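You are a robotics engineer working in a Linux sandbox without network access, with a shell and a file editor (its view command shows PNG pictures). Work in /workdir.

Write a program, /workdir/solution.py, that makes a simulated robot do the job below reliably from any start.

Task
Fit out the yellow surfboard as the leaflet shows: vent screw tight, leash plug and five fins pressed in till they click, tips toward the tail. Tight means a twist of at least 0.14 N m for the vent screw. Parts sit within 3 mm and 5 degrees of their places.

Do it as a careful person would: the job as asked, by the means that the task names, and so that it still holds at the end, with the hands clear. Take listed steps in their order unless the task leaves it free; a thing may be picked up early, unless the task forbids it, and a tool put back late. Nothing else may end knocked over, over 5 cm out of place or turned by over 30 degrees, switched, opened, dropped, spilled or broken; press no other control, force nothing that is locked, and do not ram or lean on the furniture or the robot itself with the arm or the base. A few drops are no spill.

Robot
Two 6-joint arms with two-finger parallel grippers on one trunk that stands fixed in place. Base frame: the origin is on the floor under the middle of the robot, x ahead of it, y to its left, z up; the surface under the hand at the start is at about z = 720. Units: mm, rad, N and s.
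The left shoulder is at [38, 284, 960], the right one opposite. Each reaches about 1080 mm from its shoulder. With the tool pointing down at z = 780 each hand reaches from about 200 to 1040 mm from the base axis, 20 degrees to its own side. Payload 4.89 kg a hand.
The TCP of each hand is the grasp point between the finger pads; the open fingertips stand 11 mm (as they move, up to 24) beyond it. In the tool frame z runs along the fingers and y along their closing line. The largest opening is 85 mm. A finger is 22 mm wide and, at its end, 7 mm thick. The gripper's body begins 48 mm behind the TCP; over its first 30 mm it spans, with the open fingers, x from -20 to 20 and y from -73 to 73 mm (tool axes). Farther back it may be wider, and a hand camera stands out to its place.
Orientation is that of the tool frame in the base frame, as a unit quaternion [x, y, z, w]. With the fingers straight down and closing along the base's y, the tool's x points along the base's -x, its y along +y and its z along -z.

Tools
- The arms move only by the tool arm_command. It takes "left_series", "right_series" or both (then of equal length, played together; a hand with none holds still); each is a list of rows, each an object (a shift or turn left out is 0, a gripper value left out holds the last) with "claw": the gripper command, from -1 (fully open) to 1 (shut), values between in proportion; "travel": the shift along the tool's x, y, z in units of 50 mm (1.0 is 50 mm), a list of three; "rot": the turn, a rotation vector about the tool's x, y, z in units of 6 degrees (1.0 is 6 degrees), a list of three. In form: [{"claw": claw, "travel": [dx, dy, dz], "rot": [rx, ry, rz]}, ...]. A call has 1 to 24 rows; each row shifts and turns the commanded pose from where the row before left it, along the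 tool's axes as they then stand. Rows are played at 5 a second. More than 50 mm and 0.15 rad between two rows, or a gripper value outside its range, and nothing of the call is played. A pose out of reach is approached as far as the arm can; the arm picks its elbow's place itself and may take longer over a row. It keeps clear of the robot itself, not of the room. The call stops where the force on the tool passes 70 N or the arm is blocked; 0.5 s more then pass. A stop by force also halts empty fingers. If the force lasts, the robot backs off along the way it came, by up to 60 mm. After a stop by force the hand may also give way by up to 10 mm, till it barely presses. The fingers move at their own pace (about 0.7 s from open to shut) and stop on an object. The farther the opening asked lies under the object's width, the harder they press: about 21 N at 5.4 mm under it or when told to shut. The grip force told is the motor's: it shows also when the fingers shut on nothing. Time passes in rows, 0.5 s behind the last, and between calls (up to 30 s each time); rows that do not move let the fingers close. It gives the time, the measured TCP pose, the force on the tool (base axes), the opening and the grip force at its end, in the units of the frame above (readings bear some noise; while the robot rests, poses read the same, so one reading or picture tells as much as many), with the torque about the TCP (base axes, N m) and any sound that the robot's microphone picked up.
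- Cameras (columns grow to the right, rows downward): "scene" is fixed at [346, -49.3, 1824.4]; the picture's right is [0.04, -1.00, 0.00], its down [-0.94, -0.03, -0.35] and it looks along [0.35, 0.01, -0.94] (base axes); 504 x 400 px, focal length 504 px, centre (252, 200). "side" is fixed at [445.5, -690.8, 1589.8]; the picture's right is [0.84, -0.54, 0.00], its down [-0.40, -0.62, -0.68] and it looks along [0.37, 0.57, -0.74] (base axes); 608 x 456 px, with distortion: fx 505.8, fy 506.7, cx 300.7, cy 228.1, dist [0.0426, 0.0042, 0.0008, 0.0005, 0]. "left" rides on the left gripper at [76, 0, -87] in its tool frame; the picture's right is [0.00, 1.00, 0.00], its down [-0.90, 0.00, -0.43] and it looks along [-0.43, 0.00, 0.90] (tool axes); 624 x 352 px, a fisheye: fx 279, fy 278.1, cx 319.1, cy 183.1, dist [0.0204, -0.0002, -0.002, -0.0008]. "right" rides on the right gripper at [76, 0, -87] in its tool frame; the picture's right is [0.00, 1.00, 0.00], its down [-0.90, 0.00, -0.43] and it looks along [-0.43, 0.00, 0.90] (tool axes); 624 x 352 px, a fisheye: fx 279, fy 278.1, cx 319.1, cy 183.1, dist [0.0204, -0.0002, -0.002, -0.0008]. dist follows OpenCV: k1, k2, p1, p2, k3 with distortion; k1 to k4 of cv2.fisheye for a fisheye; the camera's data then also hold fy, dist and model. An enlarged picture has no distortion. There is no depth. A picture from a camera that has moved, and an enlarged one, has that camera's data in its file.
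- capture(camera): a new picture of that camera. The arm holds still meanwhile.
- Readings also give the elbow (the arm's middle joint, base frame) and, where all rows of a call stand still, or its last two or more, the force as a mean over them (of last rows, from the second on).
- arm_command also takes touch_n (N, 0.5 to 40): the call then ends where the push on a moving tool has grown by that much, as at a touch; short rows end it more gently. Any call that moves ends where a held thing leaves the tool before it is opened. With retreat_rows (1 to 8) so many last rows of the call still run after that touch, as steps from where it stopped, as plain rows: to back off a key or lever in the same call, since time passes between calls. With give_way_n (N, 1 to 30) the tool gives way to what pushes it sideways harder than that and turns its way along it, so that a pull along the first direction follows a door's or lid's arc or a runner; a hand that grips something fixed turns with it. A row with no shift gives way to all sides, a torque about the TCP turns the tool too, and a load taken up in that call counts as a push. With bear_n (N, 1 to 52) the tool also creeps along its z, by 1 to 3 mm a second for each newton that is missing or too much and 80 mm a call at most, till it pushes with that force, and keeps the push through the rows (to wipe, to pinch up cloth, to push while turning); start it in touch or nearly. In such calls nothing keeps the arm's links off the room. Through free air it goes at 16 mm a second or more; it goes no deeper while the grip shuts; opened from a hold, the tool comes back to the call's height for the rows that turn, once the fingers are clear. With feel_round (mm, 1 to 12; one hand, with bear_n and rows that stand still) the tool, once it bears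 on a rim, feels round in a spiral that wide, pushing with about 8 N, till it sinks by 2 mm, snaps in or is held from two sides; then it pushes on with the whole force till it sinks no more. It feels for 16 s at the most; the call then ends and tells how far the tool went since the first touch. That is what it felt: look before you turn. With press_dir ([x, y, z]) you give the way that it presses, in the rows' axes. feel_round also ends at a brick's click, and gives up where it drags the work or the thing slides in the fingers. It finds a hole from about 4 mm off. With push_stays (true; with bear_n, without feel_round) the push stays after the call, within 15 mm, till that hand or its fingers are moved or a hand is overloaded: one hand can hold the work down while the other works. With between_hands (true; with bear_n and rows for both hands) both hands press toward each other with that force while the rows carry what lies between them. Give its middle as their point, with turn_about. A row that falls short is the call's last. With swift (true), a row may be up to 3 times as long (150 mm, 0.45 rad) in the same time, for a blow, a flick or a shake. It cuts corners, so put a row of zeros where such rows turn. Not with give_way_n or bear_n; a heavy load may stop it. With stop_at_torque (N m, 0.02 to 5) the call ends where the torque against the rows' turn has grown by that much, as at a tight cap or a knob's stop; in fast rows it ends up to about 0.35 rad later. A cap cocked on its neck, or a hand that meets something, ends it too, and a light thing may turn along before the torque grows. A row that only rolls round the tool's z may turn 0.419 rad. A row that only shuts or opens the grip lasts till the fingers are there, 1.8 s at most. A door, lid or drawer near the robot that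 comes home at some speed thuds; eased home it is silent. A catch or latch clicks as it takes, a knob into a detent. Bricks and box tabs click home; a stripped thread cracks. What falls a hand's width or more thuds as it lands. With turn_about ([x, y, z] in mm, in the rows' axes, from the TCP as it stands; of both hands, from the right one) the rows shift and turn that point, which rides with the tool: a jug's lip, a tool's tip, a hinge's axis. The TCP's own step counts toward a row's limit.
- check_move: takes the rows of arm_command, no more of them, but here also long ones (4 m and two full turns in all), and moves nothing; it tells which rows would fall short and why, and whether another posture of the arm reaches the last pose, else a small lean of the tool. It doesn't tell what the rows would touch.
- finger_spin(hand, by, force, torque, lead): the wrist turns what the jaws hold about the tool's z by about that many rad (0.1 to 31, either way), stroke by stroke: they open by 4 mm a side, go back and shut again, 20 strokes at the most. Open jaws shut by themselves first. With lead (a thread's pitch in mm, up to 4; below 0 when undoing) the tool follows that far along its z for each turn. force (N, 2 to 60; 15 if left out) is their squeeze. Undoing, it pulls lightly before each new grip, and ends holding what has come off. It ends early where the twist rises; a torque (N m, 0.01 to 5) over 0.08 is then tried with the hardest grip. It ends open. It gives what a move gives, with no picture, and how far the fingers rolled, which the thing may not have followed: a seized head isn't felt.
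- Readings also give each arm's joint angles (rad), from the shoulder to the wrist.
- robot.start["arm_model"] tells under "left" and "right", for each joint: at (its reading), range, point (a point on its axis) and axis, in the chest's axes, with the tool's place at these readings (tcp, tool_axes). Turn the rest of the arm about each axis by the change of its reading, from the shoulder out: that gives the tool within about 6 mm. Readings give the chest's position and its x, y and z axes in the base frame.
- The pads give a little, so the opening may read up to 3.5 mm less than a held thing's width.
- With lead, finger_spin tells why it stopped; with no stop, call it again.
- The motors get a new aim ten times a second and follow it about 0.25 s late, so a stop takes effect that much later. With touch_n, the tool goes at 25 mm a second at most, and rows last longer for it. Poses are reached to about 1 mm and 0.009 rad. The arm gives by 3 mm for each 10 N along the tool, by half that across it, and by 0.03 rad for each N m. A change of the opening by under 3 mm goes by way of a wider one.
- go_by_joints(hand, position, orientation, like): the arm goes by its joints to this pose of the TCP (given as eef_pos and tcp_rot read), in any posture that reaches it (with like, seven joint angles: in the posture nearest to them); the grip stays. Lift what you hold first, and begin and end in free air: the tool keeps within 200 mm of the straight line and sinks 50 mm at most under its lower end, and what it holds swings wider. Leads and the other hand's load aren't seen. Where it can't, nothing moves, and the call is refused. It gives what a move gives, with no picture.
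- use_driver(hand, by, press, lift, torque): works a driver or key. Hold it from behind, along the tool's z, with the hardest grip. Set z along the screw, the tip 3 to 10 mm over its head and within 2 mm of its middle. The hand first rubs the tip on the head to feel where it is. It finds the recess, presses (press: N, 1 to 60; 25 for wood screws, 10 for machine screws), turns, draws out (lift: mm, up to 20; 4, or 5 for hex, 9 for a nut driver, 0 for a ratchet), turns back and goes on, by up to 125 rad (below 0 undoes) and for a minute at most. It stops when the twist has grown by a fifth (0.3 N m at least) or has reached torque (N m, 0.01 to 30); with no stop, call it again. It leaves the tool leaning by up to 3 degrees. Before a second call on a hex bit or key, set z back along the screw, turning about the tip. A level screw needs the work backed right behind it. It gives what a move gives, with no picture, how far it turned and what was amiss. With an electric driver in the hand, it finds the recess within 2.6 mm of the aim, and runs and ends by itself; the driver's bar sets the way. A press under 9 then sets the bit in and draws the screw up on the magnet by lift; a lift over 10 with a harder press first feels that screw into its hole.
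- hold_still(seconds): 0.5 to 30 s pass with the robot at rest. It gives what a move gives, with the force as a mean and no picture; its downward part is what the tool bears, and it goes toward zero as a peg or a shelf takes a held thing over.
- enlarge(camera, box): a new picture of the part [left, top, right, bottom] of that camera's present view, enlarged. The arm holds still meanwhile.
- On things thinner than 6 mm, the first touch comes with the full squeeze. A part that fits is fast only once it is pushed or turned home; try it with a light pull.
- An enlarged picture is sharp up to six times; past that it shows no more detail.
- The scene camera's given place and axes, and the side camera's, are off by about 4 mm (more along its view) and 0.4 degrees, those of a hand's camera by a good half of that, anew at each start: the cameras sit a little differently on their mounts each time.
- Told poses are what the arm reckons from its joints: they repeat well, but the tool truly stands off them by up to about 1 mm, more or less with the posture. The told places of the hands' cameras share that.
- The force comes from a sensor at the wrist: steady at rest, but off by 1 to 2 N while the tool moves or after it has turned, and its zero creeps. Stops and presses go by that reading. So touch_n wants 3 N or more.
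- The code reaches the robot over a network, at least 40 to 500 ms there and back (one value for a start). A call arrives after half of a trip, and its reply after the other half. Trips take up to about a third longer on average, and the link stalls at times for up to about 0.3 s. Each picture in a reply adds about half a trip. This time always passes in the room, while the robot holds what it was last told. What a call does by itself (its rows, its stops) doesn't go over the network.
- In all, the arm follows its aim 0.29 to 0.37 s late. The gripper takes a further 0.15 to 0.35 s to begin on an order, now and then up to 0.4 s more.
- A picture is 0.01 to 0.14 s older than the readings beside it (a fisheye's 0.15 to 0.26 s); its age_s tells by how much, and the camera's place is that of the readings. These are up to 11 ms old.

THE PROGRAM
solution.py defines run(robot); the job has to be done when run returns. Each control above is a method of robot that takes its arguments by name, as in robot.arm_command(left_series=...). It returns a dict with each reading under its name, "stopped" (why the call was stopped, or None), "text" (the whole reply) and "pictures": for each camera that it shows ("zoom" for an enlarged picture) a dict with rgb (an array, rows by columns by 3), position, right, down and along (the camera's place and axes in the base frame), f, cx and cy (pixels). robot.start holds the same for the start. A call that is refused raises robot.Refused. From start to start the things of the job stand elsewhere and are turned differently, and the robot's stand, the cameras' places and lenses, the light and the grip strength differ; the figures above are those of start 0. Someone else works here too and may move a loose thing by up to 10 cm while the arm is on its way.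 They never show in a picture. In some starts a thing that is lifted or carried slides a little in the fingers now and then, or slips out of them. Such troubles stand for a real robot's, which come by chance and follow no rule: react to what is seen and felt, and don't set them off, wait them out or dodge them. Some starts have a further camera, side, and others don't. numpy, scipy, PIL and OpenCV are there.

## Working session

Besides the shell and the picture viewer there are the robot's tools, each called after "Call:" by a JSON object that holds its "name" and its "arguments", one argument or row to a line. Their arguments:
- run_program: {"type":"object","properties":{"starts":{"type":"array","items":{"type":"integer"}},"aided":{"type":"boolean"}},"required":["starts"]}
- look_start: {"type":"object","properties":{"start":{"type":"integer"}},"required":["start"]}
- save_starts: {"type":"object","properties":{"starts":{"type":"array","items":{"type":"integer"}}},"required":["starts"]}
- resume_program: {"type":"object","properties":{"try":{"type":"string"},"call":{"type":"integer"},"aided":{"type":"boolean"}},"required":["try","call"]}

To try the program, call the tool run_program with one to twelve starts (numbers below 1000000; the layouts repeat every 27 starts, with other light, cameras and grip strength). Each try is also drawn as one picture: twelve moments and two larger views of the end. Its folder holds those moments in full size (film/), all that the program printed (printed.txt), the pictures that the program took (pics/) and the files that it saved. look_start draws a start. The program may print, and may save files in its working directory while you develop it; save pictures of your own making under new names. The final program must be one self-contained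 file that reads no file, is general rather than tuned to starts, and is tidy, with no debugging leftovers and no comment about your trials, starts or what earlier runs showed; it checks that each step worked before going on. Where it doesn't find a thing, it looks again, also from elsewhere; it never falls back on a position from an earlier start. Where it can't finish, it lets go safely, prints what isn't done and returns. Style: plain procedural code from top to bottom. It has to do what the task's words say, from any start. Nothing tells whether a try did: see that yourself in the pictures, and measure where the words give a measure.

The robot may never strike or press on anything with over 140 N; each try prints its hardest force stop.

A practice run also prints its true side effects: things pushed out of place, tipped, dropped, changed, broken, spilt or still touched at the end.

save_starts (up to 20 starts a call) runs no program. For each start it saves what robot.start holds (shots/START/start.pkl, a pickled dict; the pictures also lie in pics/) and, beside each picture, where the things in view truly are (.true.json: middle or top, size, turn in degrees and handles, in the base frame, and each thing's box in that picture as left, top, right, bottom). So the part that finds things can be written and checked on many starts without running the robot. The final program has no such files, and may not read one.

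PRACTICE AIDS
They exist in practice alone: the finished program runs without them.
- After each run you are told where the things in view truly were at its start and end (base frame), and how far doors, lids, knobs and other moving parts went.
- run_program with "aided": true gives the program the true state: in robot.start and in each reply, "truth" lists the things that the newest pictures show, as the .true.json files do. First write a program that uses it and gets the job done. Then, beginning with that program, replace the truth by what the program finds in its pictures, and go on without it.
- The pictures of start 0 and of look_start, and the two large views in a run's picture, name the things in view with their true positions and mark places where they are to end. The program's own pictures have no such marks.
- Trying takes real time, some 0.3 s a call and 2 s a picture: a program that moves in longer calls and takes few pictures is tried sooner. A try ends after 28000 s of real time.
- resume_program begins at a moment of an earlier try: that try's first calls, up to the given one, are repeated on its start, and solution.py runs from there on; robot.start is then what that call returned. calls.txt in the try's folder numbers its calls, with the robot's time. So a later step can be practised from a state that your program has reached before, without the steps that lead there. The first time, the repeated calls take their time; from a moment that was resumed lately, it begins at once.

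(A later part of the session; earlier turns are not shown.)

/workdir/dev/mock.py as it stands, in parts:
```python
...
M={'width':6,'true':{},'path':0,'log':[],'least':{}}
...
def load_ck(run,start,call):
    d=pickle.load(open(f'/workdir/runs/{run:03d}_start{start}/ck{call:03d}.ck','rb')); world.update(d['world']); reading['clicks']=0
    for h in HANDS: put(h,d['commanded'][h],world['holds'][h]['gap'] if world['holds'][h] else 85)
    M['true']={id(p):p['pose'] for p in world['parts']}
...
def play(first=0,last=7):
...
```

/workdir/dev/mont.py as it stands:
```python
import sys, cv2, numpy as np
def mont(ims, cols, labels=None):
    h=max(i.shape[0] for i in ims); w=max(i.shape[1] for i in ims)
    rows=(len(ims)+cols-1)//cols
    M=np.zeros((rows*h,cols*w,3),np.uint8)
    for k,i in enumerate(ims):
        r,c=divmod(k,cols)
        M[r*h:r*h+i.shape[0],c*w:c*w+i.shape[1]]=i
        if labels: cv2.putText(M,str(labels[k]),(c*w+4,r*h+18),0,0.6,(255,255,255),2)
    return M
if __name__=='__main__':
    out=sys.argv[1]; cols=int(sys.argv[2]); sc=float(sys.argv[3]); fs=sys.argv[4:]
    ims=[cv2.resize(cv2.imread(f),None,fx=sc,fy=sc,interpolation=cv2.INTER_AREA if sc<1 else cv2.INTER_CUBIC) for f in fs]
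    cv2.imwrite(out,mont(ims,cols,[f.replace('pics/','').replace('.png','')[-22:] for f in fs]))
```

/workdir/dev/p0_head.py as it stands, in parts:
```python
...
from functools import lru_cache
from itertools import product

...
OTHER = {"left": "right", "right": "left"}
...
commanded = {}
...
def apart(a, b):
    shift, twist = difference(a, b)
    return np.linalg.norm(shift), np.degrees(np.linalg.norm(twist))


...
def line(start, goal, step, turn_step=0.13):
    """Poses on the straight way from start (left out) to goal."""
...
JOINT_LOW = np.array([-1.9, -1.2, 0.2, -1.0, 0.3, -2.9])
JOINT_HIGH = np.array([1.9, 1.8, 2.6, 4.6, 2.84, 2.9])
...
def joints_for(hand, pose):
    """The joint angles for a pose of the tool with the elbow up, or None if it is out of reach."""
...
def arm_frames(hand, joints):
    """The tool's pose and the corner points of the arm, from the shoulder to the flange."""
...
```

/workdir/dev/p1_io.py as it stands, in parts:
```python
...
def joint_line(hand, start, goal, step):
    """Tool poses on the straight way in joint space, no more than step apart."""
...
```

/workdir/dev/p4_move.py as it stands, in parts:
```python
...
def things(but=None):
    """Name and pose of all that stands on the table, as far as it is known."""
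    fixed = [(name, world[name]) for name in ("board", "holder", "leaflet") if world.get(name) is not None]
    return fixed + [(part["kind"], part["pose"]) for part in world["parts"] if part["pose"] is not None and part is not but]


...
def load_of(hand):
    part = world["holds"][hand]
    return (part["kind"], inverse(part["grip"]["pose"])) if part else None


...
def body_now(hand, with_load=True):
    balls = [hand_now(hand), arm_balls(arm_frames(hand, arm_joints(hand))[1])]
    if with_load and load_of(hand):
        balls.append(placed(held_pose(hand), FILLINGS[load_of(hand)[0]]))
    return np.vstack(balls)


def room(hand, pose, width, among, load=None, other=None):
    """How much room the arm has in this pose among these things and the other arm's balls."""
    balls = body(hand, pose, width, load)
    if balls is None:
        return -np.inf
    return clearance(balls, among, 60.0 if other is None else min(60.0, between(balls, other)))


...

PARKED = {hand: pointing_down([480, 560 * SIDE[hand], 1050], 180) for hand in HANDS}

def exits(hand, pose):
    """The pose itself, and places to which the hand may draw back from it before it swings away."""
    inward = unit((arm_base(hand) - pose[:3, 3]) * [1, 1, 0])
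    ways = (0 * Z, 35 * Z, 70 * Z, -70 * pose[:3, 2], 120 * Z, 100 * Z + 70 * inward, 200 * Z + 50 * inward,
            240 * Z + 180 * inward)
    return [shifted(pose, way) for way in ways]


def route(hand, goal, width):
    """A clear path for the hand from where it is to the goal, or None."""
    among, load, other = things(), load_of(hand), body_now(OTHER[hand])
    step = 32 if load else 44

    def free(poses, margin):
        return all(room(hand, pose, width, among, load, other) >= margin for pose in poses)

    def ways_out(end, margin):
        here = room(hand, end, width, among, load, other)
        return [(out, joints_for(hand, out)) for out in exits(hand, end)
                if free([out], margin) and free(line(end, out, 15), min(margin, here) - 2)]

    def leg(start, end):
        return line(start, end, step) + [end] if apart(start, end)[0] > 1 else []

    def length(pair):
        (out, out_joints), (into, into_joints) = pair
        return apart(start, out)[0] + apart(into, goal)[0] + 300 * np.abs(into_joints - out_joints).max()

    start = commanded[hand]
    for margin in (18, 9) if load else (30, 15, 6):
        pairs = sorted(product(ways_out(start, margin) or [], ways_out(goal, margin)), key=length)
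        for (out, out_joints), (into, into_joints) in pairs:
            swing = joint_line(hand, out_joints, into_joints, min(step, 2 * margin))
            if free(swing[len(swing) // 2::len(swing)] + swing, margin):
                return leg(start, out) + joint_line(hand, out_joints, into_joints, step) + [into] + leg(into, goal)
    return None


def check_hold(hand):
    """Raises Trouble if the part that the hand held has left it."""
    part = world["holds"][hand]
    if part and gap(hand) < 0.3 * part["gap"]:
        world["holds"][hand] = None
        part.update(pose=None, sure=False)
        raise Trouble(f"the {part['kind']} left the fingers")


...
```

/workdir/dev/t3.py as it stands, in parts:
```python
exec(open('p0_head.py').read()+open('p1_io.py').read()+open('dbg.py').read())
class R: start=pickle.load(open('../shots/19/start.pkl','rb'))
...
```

```bash
cd /workdir/dev && cat p8_*.py p9_*.py; cat mock.py t13.py
```

```text
# ---------------------------------------------------------------- picking, setting down and passing on

def holding(part):
    return next((hand for hand in HANDS if world["holds"][hand] is part), None)


def settle(robot, hand, goal, tolerance=0.5):
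    """Moves to a pose nearby, and tries again while the hand lands too far beside it."""
    for attempt in range(4):
        glide(robot, hand, goal, 10)
        if np.linalg.norm(difference(tool_pose(hand), goal)[0][:2]) < tolerance + 0.1 * attempt:
            break


def feel_way(robot, hand, goal, touch, step=5.0):
    """Moves straight and slowly. Gives True if a touch ended the move."""
    return move(robot, hand, line(commanded[hand], goal, step) + [goal], touch_n=touch)


def confirm(robot, hand, part):
    """A last look at the part with the camera of the hand that is about to take it."""
    centre = apply(part["pose"], middle(part["kind"]))
    view = look_at(robot, hand, part, centre, extent(part["kind"]) + 10)
    pose = refine([view], part["pose"], [2, 2, 0.2, 0.3, 0.3, 0.3], 3, make_pose(centre, view["pose"][:3, :3]))
    if support([view], pose) < 0.5 or apart(pose, part["pose"])[0] > 4:
        part["sure"] = False
        raise Trouble(f"the {part['kind']} is not where it was seen")
    part["pose"] = pose


def grasp(robot, hand, part, grip):
    """Brings the open fingers round the part and shuts them."""
    travel(robot, hand, backed(part["pose"] @ grip["pose"], 50), grip["open"])
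    confirm(robot, hand, part)
    tool = part["pose"] @ grip["pose"]
    part["sure"] = False
    part["tried"][hand, grip["style"]] += 1
    glide(robot, hand, backed(tool, 35))
    if feel_way(robot, hand, tool, 6) and apart(tool_pose(hand), tool)[0] > 3:
        glide(robot, hand, backed(tool, 50))
        raise Trouble(f"the fingers met something on their way to the {part['kind']}")
    arrive(hand)
    set_fingers(robot, hand, 0)
    if not max(1.0, grip["width"] - 6) < gap(hand) < grip["width"] + 4:
        let_go(robot, hand, grip)
        raise Trouble(f"the fingers missed the {part['kind']}")


def take_over(hand, part, grip):
    part.update(pose=None, slot=None, fast=False, grip=grip, gap=gap(hand))
    world["holds"][hand] = part


def let_go(robot, hand, grip):
    """Opens the fingers and draws them back."""
    world["holds"][hand] = None
    set_fingers(robot, hand, grip["open"])
    glide(robot, hand, backed(commanded[hand], 50))


def reach_for(robot, part, step):
    """Grasps a part where it rests. Gives the hand and the grip."""
    hand, grip = choose_grip(part, step)
    if between(body(hand, part["pose"] @ grip["pose"], grip["open"]), body_now(OTHER[hand])) < 90:
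        park(robot, OTHER[hand])
    grasp(robot, hand, part, grip)
    return hand, grip


def pick(robot, part, step):
    hand, grip = reach_for(robot, part, step)
    if feel_way(robot, hand, shifted(commanded[hand], 25 * Z), 15):
        let_go(robot, hand, grip)
        raise Trouble(f"the {part['kind']} does not come free")
    take_over(hand, part, grip)
    check_hold(hand)


def set_down(robot, hand, part, pose):
    """Lowers the part until it touches, and lets go."""
    grip = part["grip"]
    travel(robot, hand, shifted(pose, HOVER * Z) @ grip["pose"])
    feel_way(robot, hand, shifted(pose, -8 * Z) @ grip["pose"], 4, 2.5)
    part.update(pose=held_pose(hand), sure=False)
    let_go(robot, hand, grip)


def watch(robot, hand, part, points, elevations):
    """Puts the other hand where its camera sees these points from another side than this hand's camera does."""
    def dislike(toward):
        crossing = np.linalg.norm(np.cross(toward, own))
        return 3 * (1 - crossing) + 2 * (1 - abs(toward @ face)) * (part["kind"] in FINS)

    own = unit(present_view(hand)["pose"][:3, 3] - points.mean(0))
    face = held_pose(hand)[:3, 1]
    pose = viewpoint(OTHER[hand], points, part, (280, 360, 450, 560), elevations, dislike)
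    if pose is None:
        raise Trouble(f"no clear view of the {part['kind']} in the hand")
    travel(robot, OTHER[hand], pose, 85)


def registered(view, hand, part, pose):
    """The view, turned so that the sockets show just where this hand finds them."""
    hidden = view["hidden"].copy()
    for kind, place in [(part["kind"], pose)] + [(other["kind"], other["pose"]) for other in world["parts"] if other["fitted"]]:
        hidden |= cv2.dilate(draw_pieces(view, SHAPES[kind], place, blank(view)), np.ones((11, 11)))
    _, mount, share = fit_board([aimed(view, "socket", FLANGES, hidden)], world["board_by"][hand], world["mount"][view["camera"]],
                                [0, 0, 0, 0.4, 0.4, 0], np.zeros(6), 3.5)
    return dict(view, pose=nudged(view["told"], mount)) if share > 0.4 else view


def both_views(robot, hand, part, pose, socket=None):
    """Close pictures of the part by both hands' cameras; with a socket, that is in them too."""
    centre, radius = apply(pose, middle(part["kind"])), extent(part["kind"]) + 10
    if socket is None:
        return [look_at(robot, camera, part, centre, radius) for camera in HANDS]
    drop = (socket[:3, 3] - pose[:3, 3]) / 2
    return [registered(look_at(robot, camera, part, centre + drop, radius + np.linalg.norm(drop)), hand, part, pose)
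            for camera in HANDS]


def sight(robot, hand, part, socket=None):
    """Measures how the part sits in the fingers."""
    guess, grip = held_pose(hand), part["grip"]
    views = both_views(robot, hand, part, guess, socket)
    pads = tool_pose(hand) @ make_pose([0, 0, 14])
    freedom = [5, 0.8, 5, 1, 8, 1] if grip["style"] == "faces" or part["kind"] in ROUNDS else [5, 5, 5, 8, 15, 8]
    share, pose = best_fit(views, [guess], freedom, 4, pads)
    if share < 0.7:
        pivots = [pads @ turn(Y, pitch) @ inverse(pads) @ guess for pitch in range(-90, 91, 5)]
        slides = np.array([[x, 0, z] for x in np.arange(-21, 22, 1.5) for z in np.arange(-12, 31, 1.5)]) @ pads[:3, :3].T
        share, pose = best_fit(views, [guess] + scan(views, pivots, slides, 1.0)[:5], freedom, 4, pads)
    if share < 0.55:
        raise Trouble(f"the {part['kind']} cannot be made out in the fingers")
    if part["kind"] in ROUNDS:
        pose = frame(pose[:3, 3], pose[:3, 2], guess[:3, 1])
    if part["kind"] == "leash plug" and socket is not None:
        pose = pose @ turn(Z, bar_angle(views[HANDS.index(hand)], pose))
    part["grip"] = dict(grip, pose=inverse(pose) @ tool_pose(hand))


def hand_over(robot, giver, part, step):
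    """Passes the part to the other hand."""
    taker = OTHER[giver]
    for measured in (False, True):
        plan = pass_for(giver, part, part["grip"], step, True) or pass_for(giver, part, part["grip"], step, False)
        if plan is None:
            raise Trouble(f"the other hand cannot take the {part['kind']}")
        taken, pose = plan
        travel(robot, giver, pose @ part["grip"]["pose"])
        if not measured:
            watch(robot, giver, part, apply(pose, middle(part["kind"]))[None], (0, 20, 40, 60))
            sight(robot, giver, part)
    part["pose"] = held_pose(giver)
    try:
        grasp(robot, taker, part, taken)
    finally:
        part["pose"] = None
    grip = part["grip"]
    take_over(taker, part, taken)
    let_go(robot, giver, grip)


# ---------------------------------------------------------------- fitting

def height_over(pose, socket):
    return pose[2, 3] - socket[2, 3]


def seat_turns(hand, part, step):
    """The turns about the socket's axis with which the part may sit."""
    if part["kind"] == "vent screw":
        return [np.degrees(np.arctan2(*(inverse(seat(step, hand)) @ held_pose(hand))[1::-1, 0]))]
    return (0,) if part["kind"] in FINS else (0, 180)


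def hover(robot, hand, part, socket):
    """Holds the part over its socket, with the other hand's camera looking on."""
    travel(robot, hand, shifted(socket, (depth_of(part["kind"]) + HOVER) * Z) @ part["grip"]["pose"])
    watch(robot, hand, part, socket[:3, 3] + np.outer([3, HOVER], Z), (25, 35, 48))


def line_up(robot, hand, part, step):
    """Brings the part close over its socket, guided by both cameras. Gives the seat."""
    socket = socket_for(hand, part, part["grip"], step)[1]
    hover(robot, hand, part, socket)
    for lift, tolerance in ((HOVER / 2, 2.0), (3, 0.5)):
        sight(robot, hand, part, socket)
        cost, socket = socket_for(hand, part, part["grip"], step, seat_turns(hand, part, step))
        if cost == np.inf:
            part["grip"]["style"] = "slid"
            raise Trouble(f"the {part['kind']} sits badly in the fingers")
        goal = shifted(socket, (depth_of(part["kind"]) + lift) * Z) @ part["grip"]["pose"]
        if apart(tool_pose(hand), goal)[1] > 15:
            hover(robot, hand, part, socket)
        settle(robot, hand, goal, tolerance)
    return socket


def enter(robot, hand, part, socket):
    """Lowers the part into its socket, feeling for the opening if it lands on the rim."""
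    depth = depth_of(part["kind"])
    rim = depth - {"vent screw": 1.4, "leash plug": 3}.get(part["kind"], 6)
    feel_way(robot, hand, shifted(commanded[hand], -(depth + 6) * Z), 4, 1.5)
    if height_over(held_pose(hand), socket) > rim:
        move(robot, hand, [commanded[hand]] * 5, bear_n=9, feel_round=4, press_dir=(-tool_pose(hand)[2, :3]).tolist())
    if height_over(held_pose(hand), socket) > rim:
        glide(robot, hand, shifted(commanded[hand], HOVER * Z))
        raise Trouble(f"the {part['kind']} does not find its socket")


def press(robot, hand, part, socket, clicks):
    """Presses down ever harder until a further click is heard. Gives whether it was."""
    for push in (18, 28, 38):
        if reading["clicks"] == clicks:
            way = max(height_over(tool_pose(hand) @ inverse(part["grip"]["pose"]), socket), -3) + 3 + 0.55 * push
            feel_way(robot, hand, shifted(commanded[hand], -way * Z), push, 1.5)
    move(robot, hand, [tool_pose(hand)] * 2)
    return reading["clicks"] > clicks


def tighten(robot, hand):
    """Turns the screw between the fingers. Gives whether it got tight."""
    for _ in range(4):
        text = note(robot.finger_spin(hand=hand, by=20, lead=1.5, torque=0.2))["text"]
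        commanded[hand] = tool_pose(hand)
        if "torque asked for" in text or "hold nothing" in text:
            break
    return "torque asked for" in text


def withdraw(robot, hand, part, grip, socket):
    """Lets go of a part in its socket and measures how it sits there."""
    part.update(pose=socket, sure=False)
    let_go(robot, hand, grip)
    guesses = [shifted(socket, share * depth_of(part["kind"]) * Z) for share in (0, 0.4, 0.8)]
    share, pose = best_fit(both_views(robot, hand, part, socket, socket), guesses, [1, 1, 4, 1.5, 3, 0.7], 3, enough=0.8)
    if share > 0.6:
        part.update(pose=pose, sure=True)


def insert(robot, hand, part, step):
    """Fits the part that the hand holds."""
    socket = line_up(robot, hand, part, step)
    clicks = reading["clicks"]
    enter(robot, hand, part, socket)
    part["fast"] = tighten(robot, hand) if part["kind"] == "vent screw" else press(robot, hand, part, socket, clicks)
    withdraw(robot, hand, part, part["grip"], socket)


def retighten(robot, part, step):
    """Goes on with a screw that stands in its thread."""
    hand, grip = reach_for(robot, part, step)
    part["fast"] = tighten(robot, hand)
    withdraw(robot, hand, part, grip, seat(step, hand))


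def in_socket(part, step, height):
    """Whether the part stands straight in its socket, no higher than this."""
    for hand in HANDS:
        off = inverse(seat(step, hand)) @ part["pose"]
        askew = apart(off, np.eye(4))[1] if part["kind"] in FINS else angle_between(off[:3, 2], Z)
        if np.hypot(*off[:2, 3]) < 2.5 and off[2, 3] < height and askew < 5:
            return True
    return False


# ---------------------------------------------------------------- the job

def advance(robot, part, step):
    """Does the next thing that brings the part nearer to being fitted."""
    hand = holding(part)
    if hand is None:
        (locate if part["slot"] is None else locate_in_holder)(robot, part)
        if part["fast"] and in_socket(part, step, 2):
            part["fitted"] = True
        elif part["kind"] == "vent screw" and in_socket(part, step, 10):
            retighten(robot, part, step)
        else:
            pick(robot, part, step)
    elif socket_for(hand, part, part["grip"], step)[0] < np.inf:
        insert(robot, hand, part, step)
    else:
        place = stage_for(hand, part, part["grip"])[1]
        if place is None:
            hand_over(robot, hand, part, step)
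        else:
            set_down(robot, hand, part, place)


def prepare(robot):
    survey(robot)
    for hand in HANDS:
        calibrate(robot, hand)


def run(robot):
    begin(robot)
    prepare(robot)
    for step, part in enumerate(world["parts"]):
        troubles = 0
        for _ in range(14):
            try:
                advance(robot, part, step)
            except Trouble as trouble:
                troubles += 1
                print(f"{part['kind']}: {trouble}; trying anew")
            if part["fitted"] or troubles > 3:
                break
        if not part["fitted"]:
            break
    for hand in HANDS:
        park(robot, hand)
    print([part["fitted"] for part in world["parts"]])
exec(open('/workdir/dev/t10.py').read().split("if __name__")[0])
M={'width':6,'true':{},'path':0,'log':[],'least':{}}
def put(h,T,g=None):
    q=joints_for(h,T)
    if q is None: M['log'].append(f'!unreach {h} {traceback.extract_stack()[-4].name}'); q=arm_joints(h)
    reading[h+'_eef_pos']=T[:3,3].copy(); reading[h+'_tcp_rot']=Rotation.from_matrix(T[:3,:3]).as_quat(); reading[h+'_joint angles']=np.insert(q,2,0)
    if g is not None: reading[h+'_finger_gap']=g
    commanded[h]=T
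import traceback
def load_ck(run,start,call):
    d=pickle.load(open(f'/workdir/runs/{run:03d}_start{start}/ck{call:03d}.ck','rb')); world.update(d['world']); reading['clicks']=0
    for h in HANDS: put(h,d['commanded'][h],world['holds'][h]['gap'] if world['holds'][h] else 85)
    M['true']={id(p):p['pose'] for p in world['parts']}
def follow(robot,paths,widths=None,**o):
    for h,p in paths.items():
        M['path']+=len(p)*.2+.7; w=(widths or {}).get(h)
        for T in p[1::3]:
            if joints_for(h,T) is None: M['log'].append(f'!unreach on the way {h}')
        put(h,p[-1],M['width'] if w==0 else w)
        d=between(body_now(h,False),body_now(OTHER[h],False))
        if d<3: M['log'].append(f'!arms {d:.0f} {traceback.extract_stack()[-4].name}')
def look_at(robot,camera,part,centre,radius): return dict(present_view(camera))
def close_up(robot,camera,centre,radius): return dict(present_view(camera))
def capture(robot,camera): return dict(present_view(camera))
def confirm(robot,hand,part): pass
_grasp=grasp
def grasp(robot,hand,part,grip):
    M['width']=grip['width']; M['log'].append(f"{hand[0].upper()}:{grip['style'].replace('faces','')[:8]} c{grip['cost']:.1f}"); _grasp(robot,hand,part,grip)
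def sight(robot,hand,part,socket=None):
    if part['kind']=='leash plug' and socket is not None and not part.get('bar'):
        part['bar']=1; part['grip']=dict(part['grip'],pose=turn(Z,rng.uniform(-90,90))@part['grip']['pose'])
def measure(views,part,place): return 1,M['true'][id(part)] if part['pose'] is None else part['pose']
def candidates(view,part): return [apply(M['true'][id(part)],middle(part['kind']))]
def aimed(view,*a,**k): return view
def best_fit(views,guesses,*a,**k): return 1,guesses[0]
def both_views(*a): return []
def feel_way(robot,hand,goal,touch,step=5):
    move(robot,hand,line(commanded[hand],shifted(goal,8*Z) if step==2.5 else goal,step)); return False
def enter(robot,hand,part,socket): move(robot,hand,[shifted(socket,3*Z*(part['kind'] in ROUNDS))@part['grip']['pose']])
def press(*a): return True
def tighten(*a): return True
def fit_board(views,board,mount,*a): return board,mount,1
_route=route
def route(hand,goal,width):
    t=time.time(); r=_route(hand,goal,width); dt=time.time()-t
    if r is None or dt>3: M['log'].append(f"(route {hand[0]} {'NONE' if r is None else len(r)} {dt:.0f}s {traceback.extract_stack()[-3].name})")
    return r
rng=np.random.default_rng(0)
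def play(first=0,last=7):
    for step,part in enumerate(world['parts']):
        if step<first or step>=last: continue
        troubles=0
        for _ in range(14):
            try: advance(None,part,step)
            except Trouble as e: troubles+=1; M['log'].append(f'<{e}>')
            if part['fitted'] or troubles>2: break
        M['log'].append('|')
        if not part['fitted']: return False
    return True
def fresh(s):
    setup(s); M.update(path=0,log=[]); M['true']={id(p):p['pose'] for p in world['parts']}
    for h in HANDS: world['board_by'][h]=world['board']
if __name__=='__main__':
    for s in map(int,sys.argv[1:]):
        t=time.time(); fresh(s)
        for h in HANDS: park(None,h)
        for h in HANDS: calibrate(None,h)
        ok=play()
        for h in HANDS: park(None,h)
        print(s,'OK' if ok else 'FAIL',f"{M['path']:.0f}s cpu{time.time()-t:.0f}",' '.join(M['log']),flush=True)
exec(open('/workdir/dev/mock.py').read().split("if __name__")[0].replace("exec(open('/workdir/dev/t10.py').read().split(\"","") if 0 else open('/workdir/dev/mock.py').read().rsplit("if __name__",1)[0])
for st,ck,step in ((0,232,6),(18,147,4),(9,88,1),(12,32,0)):
    load_ck(20,st,ck); M['log']=[]
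    def route(hand,goal,width):
        r=_route(hand,goal,width)
        if r is None:
            among,load,other=things(),load_of(hand),body_now(OTHER[hand]); start=commanded[hand]
            print(st,hand,'from',pr(start),joints_for(hand,start),'\n  to',pr(goal),joints_for(hand,goal))
            for e in (start,goal): print('  exits',[round(float(max(-99,room(hand,o,width,among,load,other)))) for o in exits(hand,e)])
            print('  swing',[round(float(max(-99,room(hand,o,width,among,load,other)))) for o in joint_line(hand,joints_for(hand,start),joints_for(hand,goal),40)])
            raise SystemError
        return r
    try: play(step,step+1); print(st,M['log'])
    except SystemError: pass
```

```bash
cd /workdir/dev && cat log.py lib.py t10.py t12.py mk; nproc; free -g; ls /workdir /workdir/runs 2>/dev/null | head -50
```

```text
import pickle, time, os, glob, traceback
LOG={'n':0,'calls':0,'t0':time.time()}
def r1(v,k=1): return np.round(np.asarray(v,float),k).tolist()
def pp(T): return 'None' if T is None else f"{r1(T[:3,3])} yaw{np.degrees(np.arctan2(T[1,0],T[0,0])):.0f} tilt{angle_between(T[:3,2],Z):.1f}"
def say(*a): print(f"[{reading.get('time',0):.0f}s #{LOG['calls']}]",*a,flush=True)
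def truth_of(kind,near=None):
    T=[t for t in reading.get('truth',[]) if t['name']==kind]
    if near is not None and T: T=[min(T,key=lambda t:np.linalg.norm(np.array(t['centre'])-near))]
    return ' TRUE '+str([(t['centre'],t['yaw'],t.get('tilt')) for t in T]) if T else ''
def slim(v):
    v={k:x for k,x in v.items() if k!='contrast'}
    for k in ('rgb','hidden'):
        if k in v: v[k]=cv2.imencode('.png',v[k])[1]
    return v
def dump(tag,views,**extra):
    LOG['n']+=1; name=f"v{LOG['n']:03d}_{tag}"
    pickle.dump(dict(views=[slim(v) for v in views],tools={h:tool_pose(h) for h in HANDS},gaps={h:gap(h) for h in HANDS},**extra),open(name+'.pkl','wb')); return name
def extra_text(): return [l[:170] for l in reading['text'].split('\n') if l and not l.startswith(('left_','right_','chest','time','left joints','right joints'))]
def wrap(name,before=None,after=None):
    f=globals()[name]
    def g(*a,**k):
        t=time.process_time(); s=before(*a,**k) if before else None
        r=f(*a,**k)
        if after: after(r,s,time.process_time()-t,*a,**k)
        return r
    globals()[name]=g
def caller(): return [f.name for f in traceback.extract_stack() if f.name not in ('g','caller','<lambda>') and not f.name.startswith('a_')][-1]
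def a_fit(r,s,dt,views,guesses,*a,**k):
    n=dump(caller(),views,guesses=guesses,result=r,args=a,kw=k)
    say('  fit',n,f'share {r[0]:.2f}',pp(r[1]),'vs guess',r1(difference(guesses[0],r[1])[0]) if r[1] is not None else '',r1(np.degrees(difference(guesses[0],r[1])[1])) if r[1] is not None else '',f'{dt:.1f}s',truth_of(views[0]['kind'],r[1][:3,3]) if r[1] is not None else '')
wrap('best_fit',after=a_fit)
def a_cal(r,s,dt,views,*a,**k):
    if len(views)>1: say('  board',pp(r[0]),'mount',r1(r[1]*[1,1,1,57,57,57],2),f'share {r[2]:.2f}',len(views))
    else: LOG.setdefault('reg',[]).append((views[0]['camera'][0],r1((r[1]-a[1])[3:5]*np.linalg.norm(views[0]['pose'][:3,3]-LOG.get('at',a[0][:3,3]))),round(float(r[2]),2)))
wrap('fit_board',after=a_cal)
def b_both(robot,hand,part,pose,socket=None): LOG['reg']=[]; LOG['at']=pose[:3,3]
wrap('both_views',b_both,lambda r,s,dt,*a,**k: LOG['reg'] and say('  reg',LOG['reg']))
wrap('survey',after=lambda r,s,dt,*a:say('survey',[pp(world[n]) for n in ('board','holder','leaflet')],[pp(p['pose']) for p in world['parts'][:2]],f'{dt:.1f}s'))
wrap('choose_grip',after=lambda r,s,dt,part,step:say('grip',part['kind'],r[0],r[1]['style'],f"cost {r[1]['cost']:.1f} tilt {angle_between((part['pose']@r[1]['pose'])[:3,2],-Z):.0f} at",r1(apply(r[1]['pose'],12*Z)),f'{dt:.1f}s'))
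def a_route(r,s,dt,hand,goal,*a):
    if r is None or dt>2: say('  route',hand,pp(goal),None if r is None else len(r),f'{dt:.1f}s')
wrap('route',after=a_route)
def a_support(r,s,dt,views,pose):
    if caller()=='confirm':
        part=LOG['part']; say('  confirm',dump('confirm',views,guesses=[part['pose']],result=(r,pose)),f'share {r:.2f}',r1(difference(part['pose'],pose)[0]),truth_of(part['kind'],pose[:3,3]))
wrap('support',after=a_support)
def state(hand):
    part=LOG.get('part'); s=''
    if part and 'grip' in part and LOG.get('socket') is not None: s='off '+str(r1((tool_pose(hand)@inverse(part['grip']['pose']))[:3,3]-LOG['socket'][:3,3]))
    return f"{s} F{r1(force(hand),0)} gap {gap(hand)} {reading[hand+'_grasp_force']}N clicks {reading['clicks']}"
def a_follow(r,s,dt,robot,paths,widths=None,**o):
    h=list(paths)[0]; T=[t for t in extra_text() if 'changed by as much' not in t]
    if o or r or T: say('  ',caller(),h,o.get('touch_n','FEEL' if o else ''),'STOP' if r else '',state(h),T or '')
wrap('follow',after=a_follow)
wrap('take_over',after=lambda r,s,dt,hand,part,grip:say('  holds',hand,state(hand)))
def a_line(r,s,dt,robot,hand,part,step): LOG['socket']=r; say('  lined up',hand,state(hand))
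wrap('line_up',after=a_line)
wrap('bar_angle',after=lambda r,s,dt,*a:say(f'  bar {r:.1f}'))
wrap('watch',after=lambda r,s,dt,robot,hand,part,points,e:say('  watch from',r1(present_view(OTHER[hand])['pose'][:3,3]-points.mean(0),0),f'{dt:.1f}s'))
for _n in ('insert','set_down','hand_over'): wrap(_n,before=lambda robot,hand,part,*a,_n=_n:say(_n,hand,part['kind']))
def b_adv(robot,part,step):
    LOG['part']=part; LOG['socket']=None
    pickle.dump(dict(world=dict(world,lens={c:{k:x for k,x in v.items() if k!='evidence'} for c,v in world['lens'].items()}),commanded=dict(commanded),clicks=reading['clicks']),open(f"ck{LOG['calls']:03d}.ck",'wb'))
    say('-- step',step,part['kind'],f"real {time.time()-LOG['t0']:.0f}s")
wrap('advance',before=b_adv,after=lambda r,s,dt,robot,part,step:part['fitted'] and say('== FITTED',step))
class Proxy:
    def __init__(s,robot): s.r=robot; s.start=robot.start; s.Refused=robot.Refused
    def __getattr__(s,n):
        def f(**k):
            LOG['calls']+=1; r=getattr(s.r,n)(**k)
            if n=='finger_spin': note(dict(r,text='')); say('  spin',state(k['hand']),[l[:200] for l in r['text'].split('\n') if l and not l.startswith(('left_','right_','chest','time','left joints','right joints'))])
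            return r
        return f
_run=run; RESUME=None
def run(robot):
    robot=Proxy(robot)
    if RESUME:
        d=pickle.load(open(glob.glob(f'/workdir/runs/{RESUME[0]:03d}_*/ck{RESUME[1]:03d}.ck')[0],'rb')); LOG['calls']=RESUME[1]
        def _begin(robot): note(robot.start); world.update(d['world']); commanded.update(d['commanded']); reading['clicks']=d['clicks']
        globals().update(begin=_begin,prepare=lambda robot:None)
    try: _run(robot)
    finally: say('END real',round(time.time()-LOG['t0']))
_run2=run
def run(robot):
    try: _run2(robot)
    finally: print('\n'*3+' '*3000+'\nRESULT',[int(p['fitted']) for p in world['parts']],'real',round(time.time()-LOG['t0']))
import os,sys,glob,pickle
D='/workdir/dev/'
sys.path.insert(0,D)
for _f in sorted(glob.glob(D+'p[0-9]_*.py'))+[D+'dbg.py']:
    exec(compile(open(_f).read(),_f,'exec'))
from mont import mont
np.set_printoptions(suppress=True,precision=2,linewidth=200)
def ld(run,n): return pickle.load(open(glob.glob(f'/workdir/runs/{run:03d}_*/{n}.pkl')[0],'rb'))
def tp(d,h): return make_pose(d['reading'][h+'_eef_pos'],Rotation.from_quat(d['reading'][h+'_tcp_rot']).as_matrix())
def save(ims,cols,labels=None,name='m1',scale=1):
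    M=mont([np.ascontiguousarray(i[...,::-1]) for i in ims],cols,labels)
    if scale!=1: M=cv2.resize(M,None,fx=scale,fy=scale,interpolation=cv2.INTER_AREA)
    cv2.imwrite(D+name+'.png',M)
def bright(I,g=.6): return (255*(I/255.)**g).astype(np.uint8)
def rect(view,T,xs,ys):
    A,B=np.meshgrid(xs,ys); u=project(view,apply(T,np.stack([A,B,0*A],-1))).astype(np.float32)
    return cv2.remap(view['rgb'],u[...,0],u[...,1],cv2.INTER_LINEAR)
def grid(I,xs,ys,step=10):
    I=I.copy(); O=I.copy()
    for v in range(int(np.ceil(xs.min()/step))*step,int(xs.max())+1,step):
        i=int(np.argmin(abs(xs-v))); O[:,i]=(0,255,255) if v%(5*step) else (255,0,255)
    for v in range(int(np.ceil(ys.min()/step))*step,int(ys.max())+1,step):
        i=int(np.argmin(abs(ys-v))); O[i]=(0,255,255) if v%(5*step) else (255,0,255)
    return (I*.6+O*.4).astype(np.uint8)
def overlay(view,kind,pose,pieces=None,g=.7,I=None,col=(0,255,255)):
    I=bright(view['rgb'],g).copy() if I is None else I
    p,n=edges_of(view,kind,pose,pieces)
    for u in project(view,apply(pose,p)): cv2.circle(I,(int(u[0]*8),int(u[1]*8)),10,col,-1,cv2.LINE_AA,3)
    return I
def pic(run,name,cam='x'):
    import vis
    world.setdefault('mount',{}); return as_view(vis.load(glob.glob(f'/workdir/runs/{run:03d}_*/pics/{name}.png')[0]),cam)
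def pr(T): return f"{T[:3,3].round(1)} x{T[:3,0].round(2)} z{T[:3,2].round(3)}"
class Fake:
    def __init__(s,n): s.start=pickle.load(open(f'/workdir/shots/{n}/start.pkl','rb'))
yaw=lambda T:round(np.degrees(np.arctan2(T[1,0],T[0,0])))
def lv(run,start,n):
    f=glob.glob(f'/workdir/runs/{run:03d}_start{start}/v{n:03d}_*.pkl')[0]; d=pickle.load(open(f,'rb')); d['name']=os.path.basename(f)[:-4]
    for v in d['views']:
        for k in ('rgb','hidden'):
            if k in v: v[k]=cv2.imdecode(v[k],cv2.IMREAD_UNCHANGED)
        if 'kind' in v: v['contrast']=contrast(v,v['kind']); v.setdefault('floor',780.5 if 'inspect' in f else 0)
    return d
def overlay(view,pose,g=.7,size=480,ev=False):
    I=bright(view['rgb'],g).copy()
    if ev:
        E=evidence(view,view['kind'])
        I=np.repeat(np.uint8(np.clip(E,0,1)*255)[...,None],3,2)
    I[view['hidden']>0]=I[view['hidden']>0]*.7+np.array([0,0,60])
    if pose is not None:
        tol=max(0.6,1.2*pixel_size(view,pose[:3,3])); m=match_edges(view,pose,1.5*tol)
        ok=np.zeros(len(m[0]),bool)
        if len(ok): ok[np.flatnonzero(m[3])[np.abs(misfit(view,pose,m))<tol]]=True
        for u,o in zip(project(view,apply(pose,m[0])),ok): cv2.circle(I,(int(u[0]*8),int(u[1]*8)),14,(0,255,255) if o else (255,0,255),-1,cv2.LINE_AA,3)
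    k=size/max(I.shape[:2]); I=cv2.resize(I,None,fx=k,fy=k,interpolation=cv2.INTER_AREA)
    O=np.zeros((size,size,3),np.uint8); O[:I.shape[0],:I.shape[1]]=I[:size,:size]; return O
def showfits(items,cols=4,size=480,ev=False,name='m1'):
    ims=[];L=[]
    for it in items:
        d=lv(*it)
        for v in d['views']:
            ims.append(overlay(v,d['result'][1],size=size)); L.append(f"{it[1]} {d['name']} {v['camera']}")
            if ev: ims.append(overlay(v,None,size=size,ev=True)); L.append('')
    save(ims,cols,L,name)
exec(open('/workdir/dev/lib.py').read())
from tr import truth
os.chdir('/workdir')
BIG=pickle.load(open('dev/big.pkl','rb'))
def setup(s):
    begin(Fake(s)); world.update(BIG[s]); T={t['name']:t for t in truth(s)}
    b=world['board'][:3,3]; 
    for k in (s+27,):
        if k<40: b=(b+BIG[k]['board'][:3,3])/2
    world['board']=shifted(turn(Z,-90),[round((b[0]-30)/50)*50+30,round((b[1]+18)/50)*50-18,782])
    if 'fin holder' in T: world['holder']=shifted(turn(Z,T['fin holder']['yaw']),[*T['fin holder']['centre'][:2],742])
    set_holder(world['holder'])
    for q in world['parts'][:2]:
        t=T[q['kind']]; az={20:76,25:100}.get(s,0)
        q['pose']=resting(q['kind'],turn(Z,az)@turn(Y,t['tilt']),np.array([*t['centre'][:2],720.]))
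def desc(part,grip):
    T=part['pose']@grip['pose']; return f"{grip['style'][:9]} c{grip['cost']:.1f} t{angle_between(T[:3,2],-Z):.0f}"
if __name__=='__main__':
  t=time.time(); print([len(grips(k)) for k in SHAPES],time.time()-t)
  for s in map(int,sys.argv[1:] or range(27)):
    setup(s); out=[]; t=time.time()
    for step,part in enumerate(world['parts']):
        log=''
        for cyc in range(5):
            try: h,g=choose_grip(part,step)
            except Trouble as e: log+=' FAIL'; break
            log+=f" {h[0].upper()}:{desc(part,g)}+{pick_strain(h,part,g):.1f}"
            c,S=socket_for(h,part,g,step)
            if c<np.inf: log+=f"+{c:.1f}"; break
            c,S=stage_for(h,part,g)
            if c<np.inf: part['pose']=levelled(S); log+=' >'
            else:
                r=pass_for(h,part,g,step,True); log+=' PASS '+(desc(part,r[0])+' at '+pr(r[1]) if r else 'twice'); break
        part.update(pose=seat(step),slot=None,fitted=True); out.append(log.replace('faces ',''))
    print(s,'|'.join(out),f'{time.time()-t:.0f}s',flush=True)
exec(open('/workdir/dev/lib.py').read())
def allv(run,start,pat=''):
    return [int(os.path.basename(f)[1:4]) for f in sorted(glob.glob(f'/workdir/runs/{run:03d}_start{start}/v*{pat}*.pkl'))]
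if __name__=='__main__':
  for st in (2,5):
    for n in allv(19,st):
        if n>{2:32,5:25}[st]: continue
        d=lv(19,st,n); V=d['views']; k=V[0]['kind']; g=d['guesses'][0] if d['guesses'] else None; tag=d['name'][5:]
        if g is None: continue
        if tag=='sight':
            pads=d['args'][2]; sh,P=best_fit(V,[g],[5,.8,5,1,8,1],4,pads)
            print(st,d['name'],k,f"{d['result'][0]:.2f}->{sh:.2f}",[round(support([v],P),2) for v in V],difference(g,P)[0].round(1),np.degrees(difference(g,P)[1]).round(1))
        elif tag=='confirm':
            c=apply(g,middle(k)); V[0]['floor']=741 if k in FINS else 0; P=refine(V,g,[2,2,.2,.3,.3,.3],3,make_pose(c,V[0]['pose'][:3,:3]))
            print(st,d['name'],k,f"{d['result'][0]:.2f}->{support(V,P):.2f}",difference(g,P)[0].round(1), 'off10',round(support(V,refine(V,shifted(g,[8,9,0]),[2,2,.2,.3,.3,.3],3,make_pose(c,V[0]['pose'][:3,:3]))),2))
        elif tag=='examine' and k in ROUNDS:
            c=apply(g,middle(k)); world.update(board=MID_AIR if c[2]<770 else make_pose([c[0]+100,c[1],782]),holder=make_pose([5000,0,0])); world['board']=make_pose([5000,0,0]) if c[2]<770 else world['board']
            sh,P=measure(V,dict(kind=k,pose=None),c+[4,-5,0]); print(st,d['name'],k,f"{d['result'][0]:.2f}->{sh:.2f}",apply(P,[0,0,1.5 if k=='vent screw' else -.5]).round(1),round(angle_between(P[:3,2],Z),1))
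        else:
            sh,P=best_fit(V,d['guesses'],*d['args'],**d['kw']); print(st,d['name'],k,f"{d['result'][0]:.2f}->{sh:.2f}",pr(P)[:60],difference(g,P)[0].round(1),np.degrees(difference(g,P)[1]).round(1))
#!/bin/bash
cd /workdir; cat dev/p[0-9]_*.py $(for f in "$@"; do echo dev/$f.py; done) > solution.py; python3 -m py_compile solution.py && wc -l solution.py
2
               total        used        free      shared  buff/cache   available
Mem:               3           0           3           0           0           3
Swap:              0           0           0
/workdir:
__pycache__
dev
pics
runs
shots
solution.py
start0

/workdir/runs:
003_start20
004_start0
005_start0
006_start0
007_start27
008_start46
009_start46
010_start5
011_start5
012_start5
013_start18
014_start18
015_start18
016_start18
017_start18
018_start18
019_start2
019_start5
020_start0
020_start10
020_start12
020_start15
020_start18
020_start19
020_start20
020_start21
020_start25
020_start6
020_start7
020_start9
```

```bash
cd /workdir/dev && cp -r /workdir/dev /tmp/dev_bak_0807 2>/dev/null; python3 - <<'EOF'
import re
s=open('p4_move.py').read()
a=s.index('def route(hand, goal, width):'); b=s.index('def check_hold(hand):')
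new='''def detours(hand, start, goal):
    """Endless postures round about the straight swing between two postures, with the tool in front of the robot."""
    draw = np.random.default_rng(0)
    while True:
        joints = start + draw.uniform() * (goal - start) + draw.normal(size=6) * [0.35, 0.3, 0.4, 0.6, 0.5, 0.8]
        pose = arm_frames(hand, joints)[0]
        x, y, z = pose[:3, 3]
        if np.all((joints > JOINT_LOW) & (joints < JOINT_HIGH)) and 330 < x < 1100 and abs(y) < 750 and z < 1350:
            yield pose


def shortest_way(postures, first, last, passable):
    """Indices of the postures on the shortest passable way; first and last give what it costs to begin and to end at each."""
    lengths = 300 * cdist(postures, postures, "chebyshev") + 30
    to_go = np.minimum(last, (lengths + last).min(1))
    queue, reached = sorted((first[k] + to_go[k], first[k], [k]) for k in np.flatnonzero(first < np.inf)), set()
    for _ in range(1200):
        while queue and queue[0][2][-1] in reached:
            heappop(queue)
        if not queue:
            break
        _, cost, way = heappop(queue)
        if len(way) == 1 or passable(postures[way[-2]], postures[way[-1]]):
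            if last[way[-1]] < np.inf:
                return way
            reached.add(way[-1])
            for k, length in enumerate(lengths[way[-1]]):
                heappush(queue, (cost + length + to_go[k], cost + length, way + [k]))
    return None


def route(hand, goal, width):
    """A clear path for the hand from where it is to the goal, or None."""
    among, load, other = things(), load_of(hand), body_now(OTHER[hand])
    start, step = commanded[hand], 32 if load else 44

    def free(poses, needed):
        return all(room(hand, pose, width, among, load, other) >= needed for pose in poses)

    def ways_out(end):
        here = room(hand, end, width, among, load, other)
        return [out for out in exits(hand, end) if free([out], margin) and free(line(end, out, 15), min(margin, here) - 2)]

    def passable(one, another):
        count = int(np.abs(another - one) @ LEVERS / min(step, 2 * margin)) + 2
        shares = sorted(np.arange(1, count) / count, key=lambda share: (round(share * count) % 4, abs(share - 0.5)))
        return free((arm_frames(hand, one + share * (another - one))[0] for share in shares), margin)

    def leg(one, another):
        return line(one, another, step) + [another] if apart(one, another)[0] > 1 else []

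    for margin, extra in product((18, 9) if load else (30, 15, 6), (0, 60)):
        outs, intos = ways_out(start), ways_out(goal)
        if not outs or not intos:
            continue
        spare = islice(detours(hand, joints_for(hand, outs[0]), joints_for(hand, intos[0])), 12 * extra)
        poses = outs + intos + list(islice((pose for pose in spare if free([pose], margin + 10)), extra))
        postures = np.array([joints_for(hand, pose) for pose in poses])
        first, last = np.full((2, len(poses)), np.inf)
        first[:len(outs)] = [apart(start, out)[0] for out in outs]
        last[len(outs):len(outs + intos)] = [apart(goal, into)[0] for into in intos]
        way = shortest_way(postures, first, last, passable)
        if way:
            swings = [joint_line(hand, postures[one], postures[another], step) + [poses[another]] for one, another in zip(way, way[1:])]
            return leg(start, poses[way[0]]) + sum(swings, []) + leg(poses[way[-1]], goal)
    return None


'''
s=s[:a]+new+s[b:]
s=s.replace('''PARKED = {hand''','''LEVERS = np.array([800, 700, 550, 300, 250, 90])  # about how far the hand moves for one rad of each joint
PARKED = {hand''')
open('p4_move.py','w').write(s)
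s=open('p0_head.py').read()
s=s.replace('from itertools import product','from heapq import heappop, heappush\nfrom itertools import islice, product')
open('p0_head.py','w').write(s)
EOF
cat > t13.py <<'EOF'
exec(open('/workdir/dev/mock.py').read().rsplit("if __name__",1)[0])
for st,ck,step in ((0,232,6),(18,147,4),(9,88,1),(12,32,0)):
    load_ck(20,st,ck); M['log']=[]; t=time.time()
    print(st,play(step,step+1),M['log'],round(time.time()-t))
EOF
time python3 t13.py
```

```text
0 True ['|'] 3
18 True ['|'] 3
9 True ['L:axial c0.1', '|'] 4
12 True ['|'] 1
real	0m12.044s
user	0m12.175s
sys	0m0.072s
```

```bash
cd /workdir/dev && export OMP_NUM_THREADS=1 OPENBLAS_NUM_THREADS=1 && (timeout 570 python3 mock.py 0 1 2 3 4 5 6 8 9 10 11 12 13 > /tmp/m1.txt 2>&1 &) ; timeout 570 python3 mock.py 14 15 16 17 18 19 20 21 22 23 24 25 26 7 > /tmp/m2.txt 2>&1; sleep 5; cat /tmp/m1.txt /tmp/m2.txt | cut -c1-420
```

```text
0 OK 296s cpu28 R:lean 15  c1.1 L:axial c0.1 | R:axial c0.1 | L: c1.3 | L: c0.9 | L: c1.1 | L: c0.9 | R: c0.6 |
1 OK 309s cpu21 R:lean 15  c1.1 L:axial c0.1 | R:axial c0.1 | L: c1.3 | L: c0.9 | L: c1.1 | L: c0.8 | L: c0.7 |
2 OK 306s cpu22 R:axial c0.1 L:axial c0.1 | L:axial c0.1 | L: c1.3 | L: c0.9 | L: c1.1 | L: c0.8 | L: c0.7 |
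3 OK 313s cpu22 R:axial c0.1 L:axial c0.1 | R:axial c0.1 | L: c1.3 | L: c0.9 | L: c1.1 | L: c0.8 | L: c0.7 |
4 OK 292s cpu21 R:axial c0.1 L:axial c0.1 | R:axial c0.1 | L: c1.3 | L: c0.9 | R: c1.3 | L: c1.1 | R: c1.3 |
5 OK 282s cpu21 L:axial c0.1 | R:axial c0.1 | L: c1.3 | L: c0.9 | L: c1.1 | L: c0.8 | L: c0.7 |
6 OK 295s cpu27 L:axial c0.1 | R:axial c0.1 | L: c1.3 | L: c0.9 | R: c1.3 | R: c0.9 L: c2.9 | R: c0.9 |
8 OK 295s cpu20 R:lean 15  c1.1 L:axial c0.1 | R:axial c0.1 | L: c1.3 | L: c0.9 | L: c1.1 | L: c0.8 | L: c0.7 |
9 OK 345s cpu53 R:lean 180 c1.2 L:axial c0.1 !arms 2 grasp | R:lean 30  c1.2 L:axial c0.1 | L: c1.3 | L: c1.0 | L: c1.1 | R: c1.2 L: c2.4 (route l NONE 2s hover) | R: c0.6 |
10 OK 338s cpu32 R:lean 180 c1.2 L:axial c0.1 !arms 2 grasp | R:lean 15  c1.1 R:axial c0.1 | L: c1.3 | L: c0.9 | L: c1.1 | L: c1.1 | R: c0.6 (route l 49 4s watch) |
11 OK 317s cpu22 R:lean 15  c1.1 L:axial c0.1 | R:axial c0.1 | L: c1.3 | L: c0.9 | L: c1.1 | L: c0.8 | L: c0.7 |
12 OK 260s cpu35 L:axial c0.1 | R:axial c0.1 | L: c1.3 | L: c0.9 | R: c1.1 | L: c0.9 | R: c0.6 (route l NONE 18s watch) <no clear way for the left hand> |
13 OK 316s cpu23 L:axial c0.1 | R:lean 15  c1.1 L:axial c0.1 | L: c1.3 | L: c0.9 | R: c1.1 | L: c1.1 | R: c0.6 (route l 33 3s watch) |
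14 OK 294s cpu24 R:axial c0.1 L:axial c0.1 | R:axial c0.1 | L: c1.3 | L: c0.9 | L: c1.1 | L: c0.8 | L: c0.7 |
15 OK 292s cpu21 R:lean 180 c1.2 L:axial c0.1 !arms 2 grasp | R:axial c0.1 | L: c1.3 | L: c0.9 | L: c1.1 | L: c0.8 | L: c0.7 |
16 OK 269s cpu18 L:axial c0.1 | R:axial c0.1 | L: c1.3 | L: c0.9 | L: c1.1 | L: c1.1 | R: c0.9 |
17 OK 291s cpu21 R:axial c0.1 L:axial c0.1 | R:axial c0.1 | L: c1.3 | L: c0.9 | L: c1.1 | L: c0.8 | L: c0.7 |
18 OK 295s cpu28 L:axial c0.1 | R:axial c0.1 | L: c1.3 | L: c1.1 | R: c1.3 | R: c1.2 L: c1.6 (route l NONE 2s hover) | R: c1.3 |
19 OK 281s cpu21 L:axial c0.1 | L:axial c0.1 | L: c1.3 | L: c0.9 | L: c1.1 | L: c0.9 | R: c0.6 |
20 OK 316s cpu29 L:axial c0.1 | R:lean 120 c1.6 L:axial c0.1 | L: c1.3 | L: c1.0 | R: c1.3 | L: c1.1 | R: c0.6 (route l 37 3s watch) |
21 OK 307s cpu32 R:axial c0.1 L:axial c0.1 | R:axial c0.1 | L: c1.3 | L: c1.1 | R: c1.1 | R: c0.9 L: c2.2 | R: c1.3 |
22 OK 291s cpu18 L:axial c0.1 | L:axial c0.1 | L: c1.3 | L: c0.9 | L: c1.1 | L: c0.8 | L: c0.7 |
23 OK 319s cpu20 R:axial c0.1 L:axial c0.1 | R:axial c0.1 | L: c1.3 | L: c0.9 | L: c1.1 | L: c0.8 | L: c0.6 |
24 OK 292s cpu20 L:axial c0.1 | L:axial c0.1 | L: c1.3 | L: c0.9 | L: c1.1 | L: c0.8 | L: c0.6 |
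25 OK 303s cpu24 L:axial c0.1 | L:lean 60  c1.4 R:axial c0.1 | L: c1.3 | L: c0.9 | L: c1.1 | L: c0.9 | R: c0.9 |
26 OK 311s cpu21 R:axial c0.1 L:axial c0.1 | R:axial c0.1 | L: c1.3 | L: c0.9 | L: c1.1 | L: c0.8 | L: c0.7 |
7 OK 277s cpu128 L:axial c0.1 | R:axial c0.1 | L: c1.3 | L: c0.9 | R: c1.3 | R: c3.4 L: c2.6 | R: c0.9 |
```

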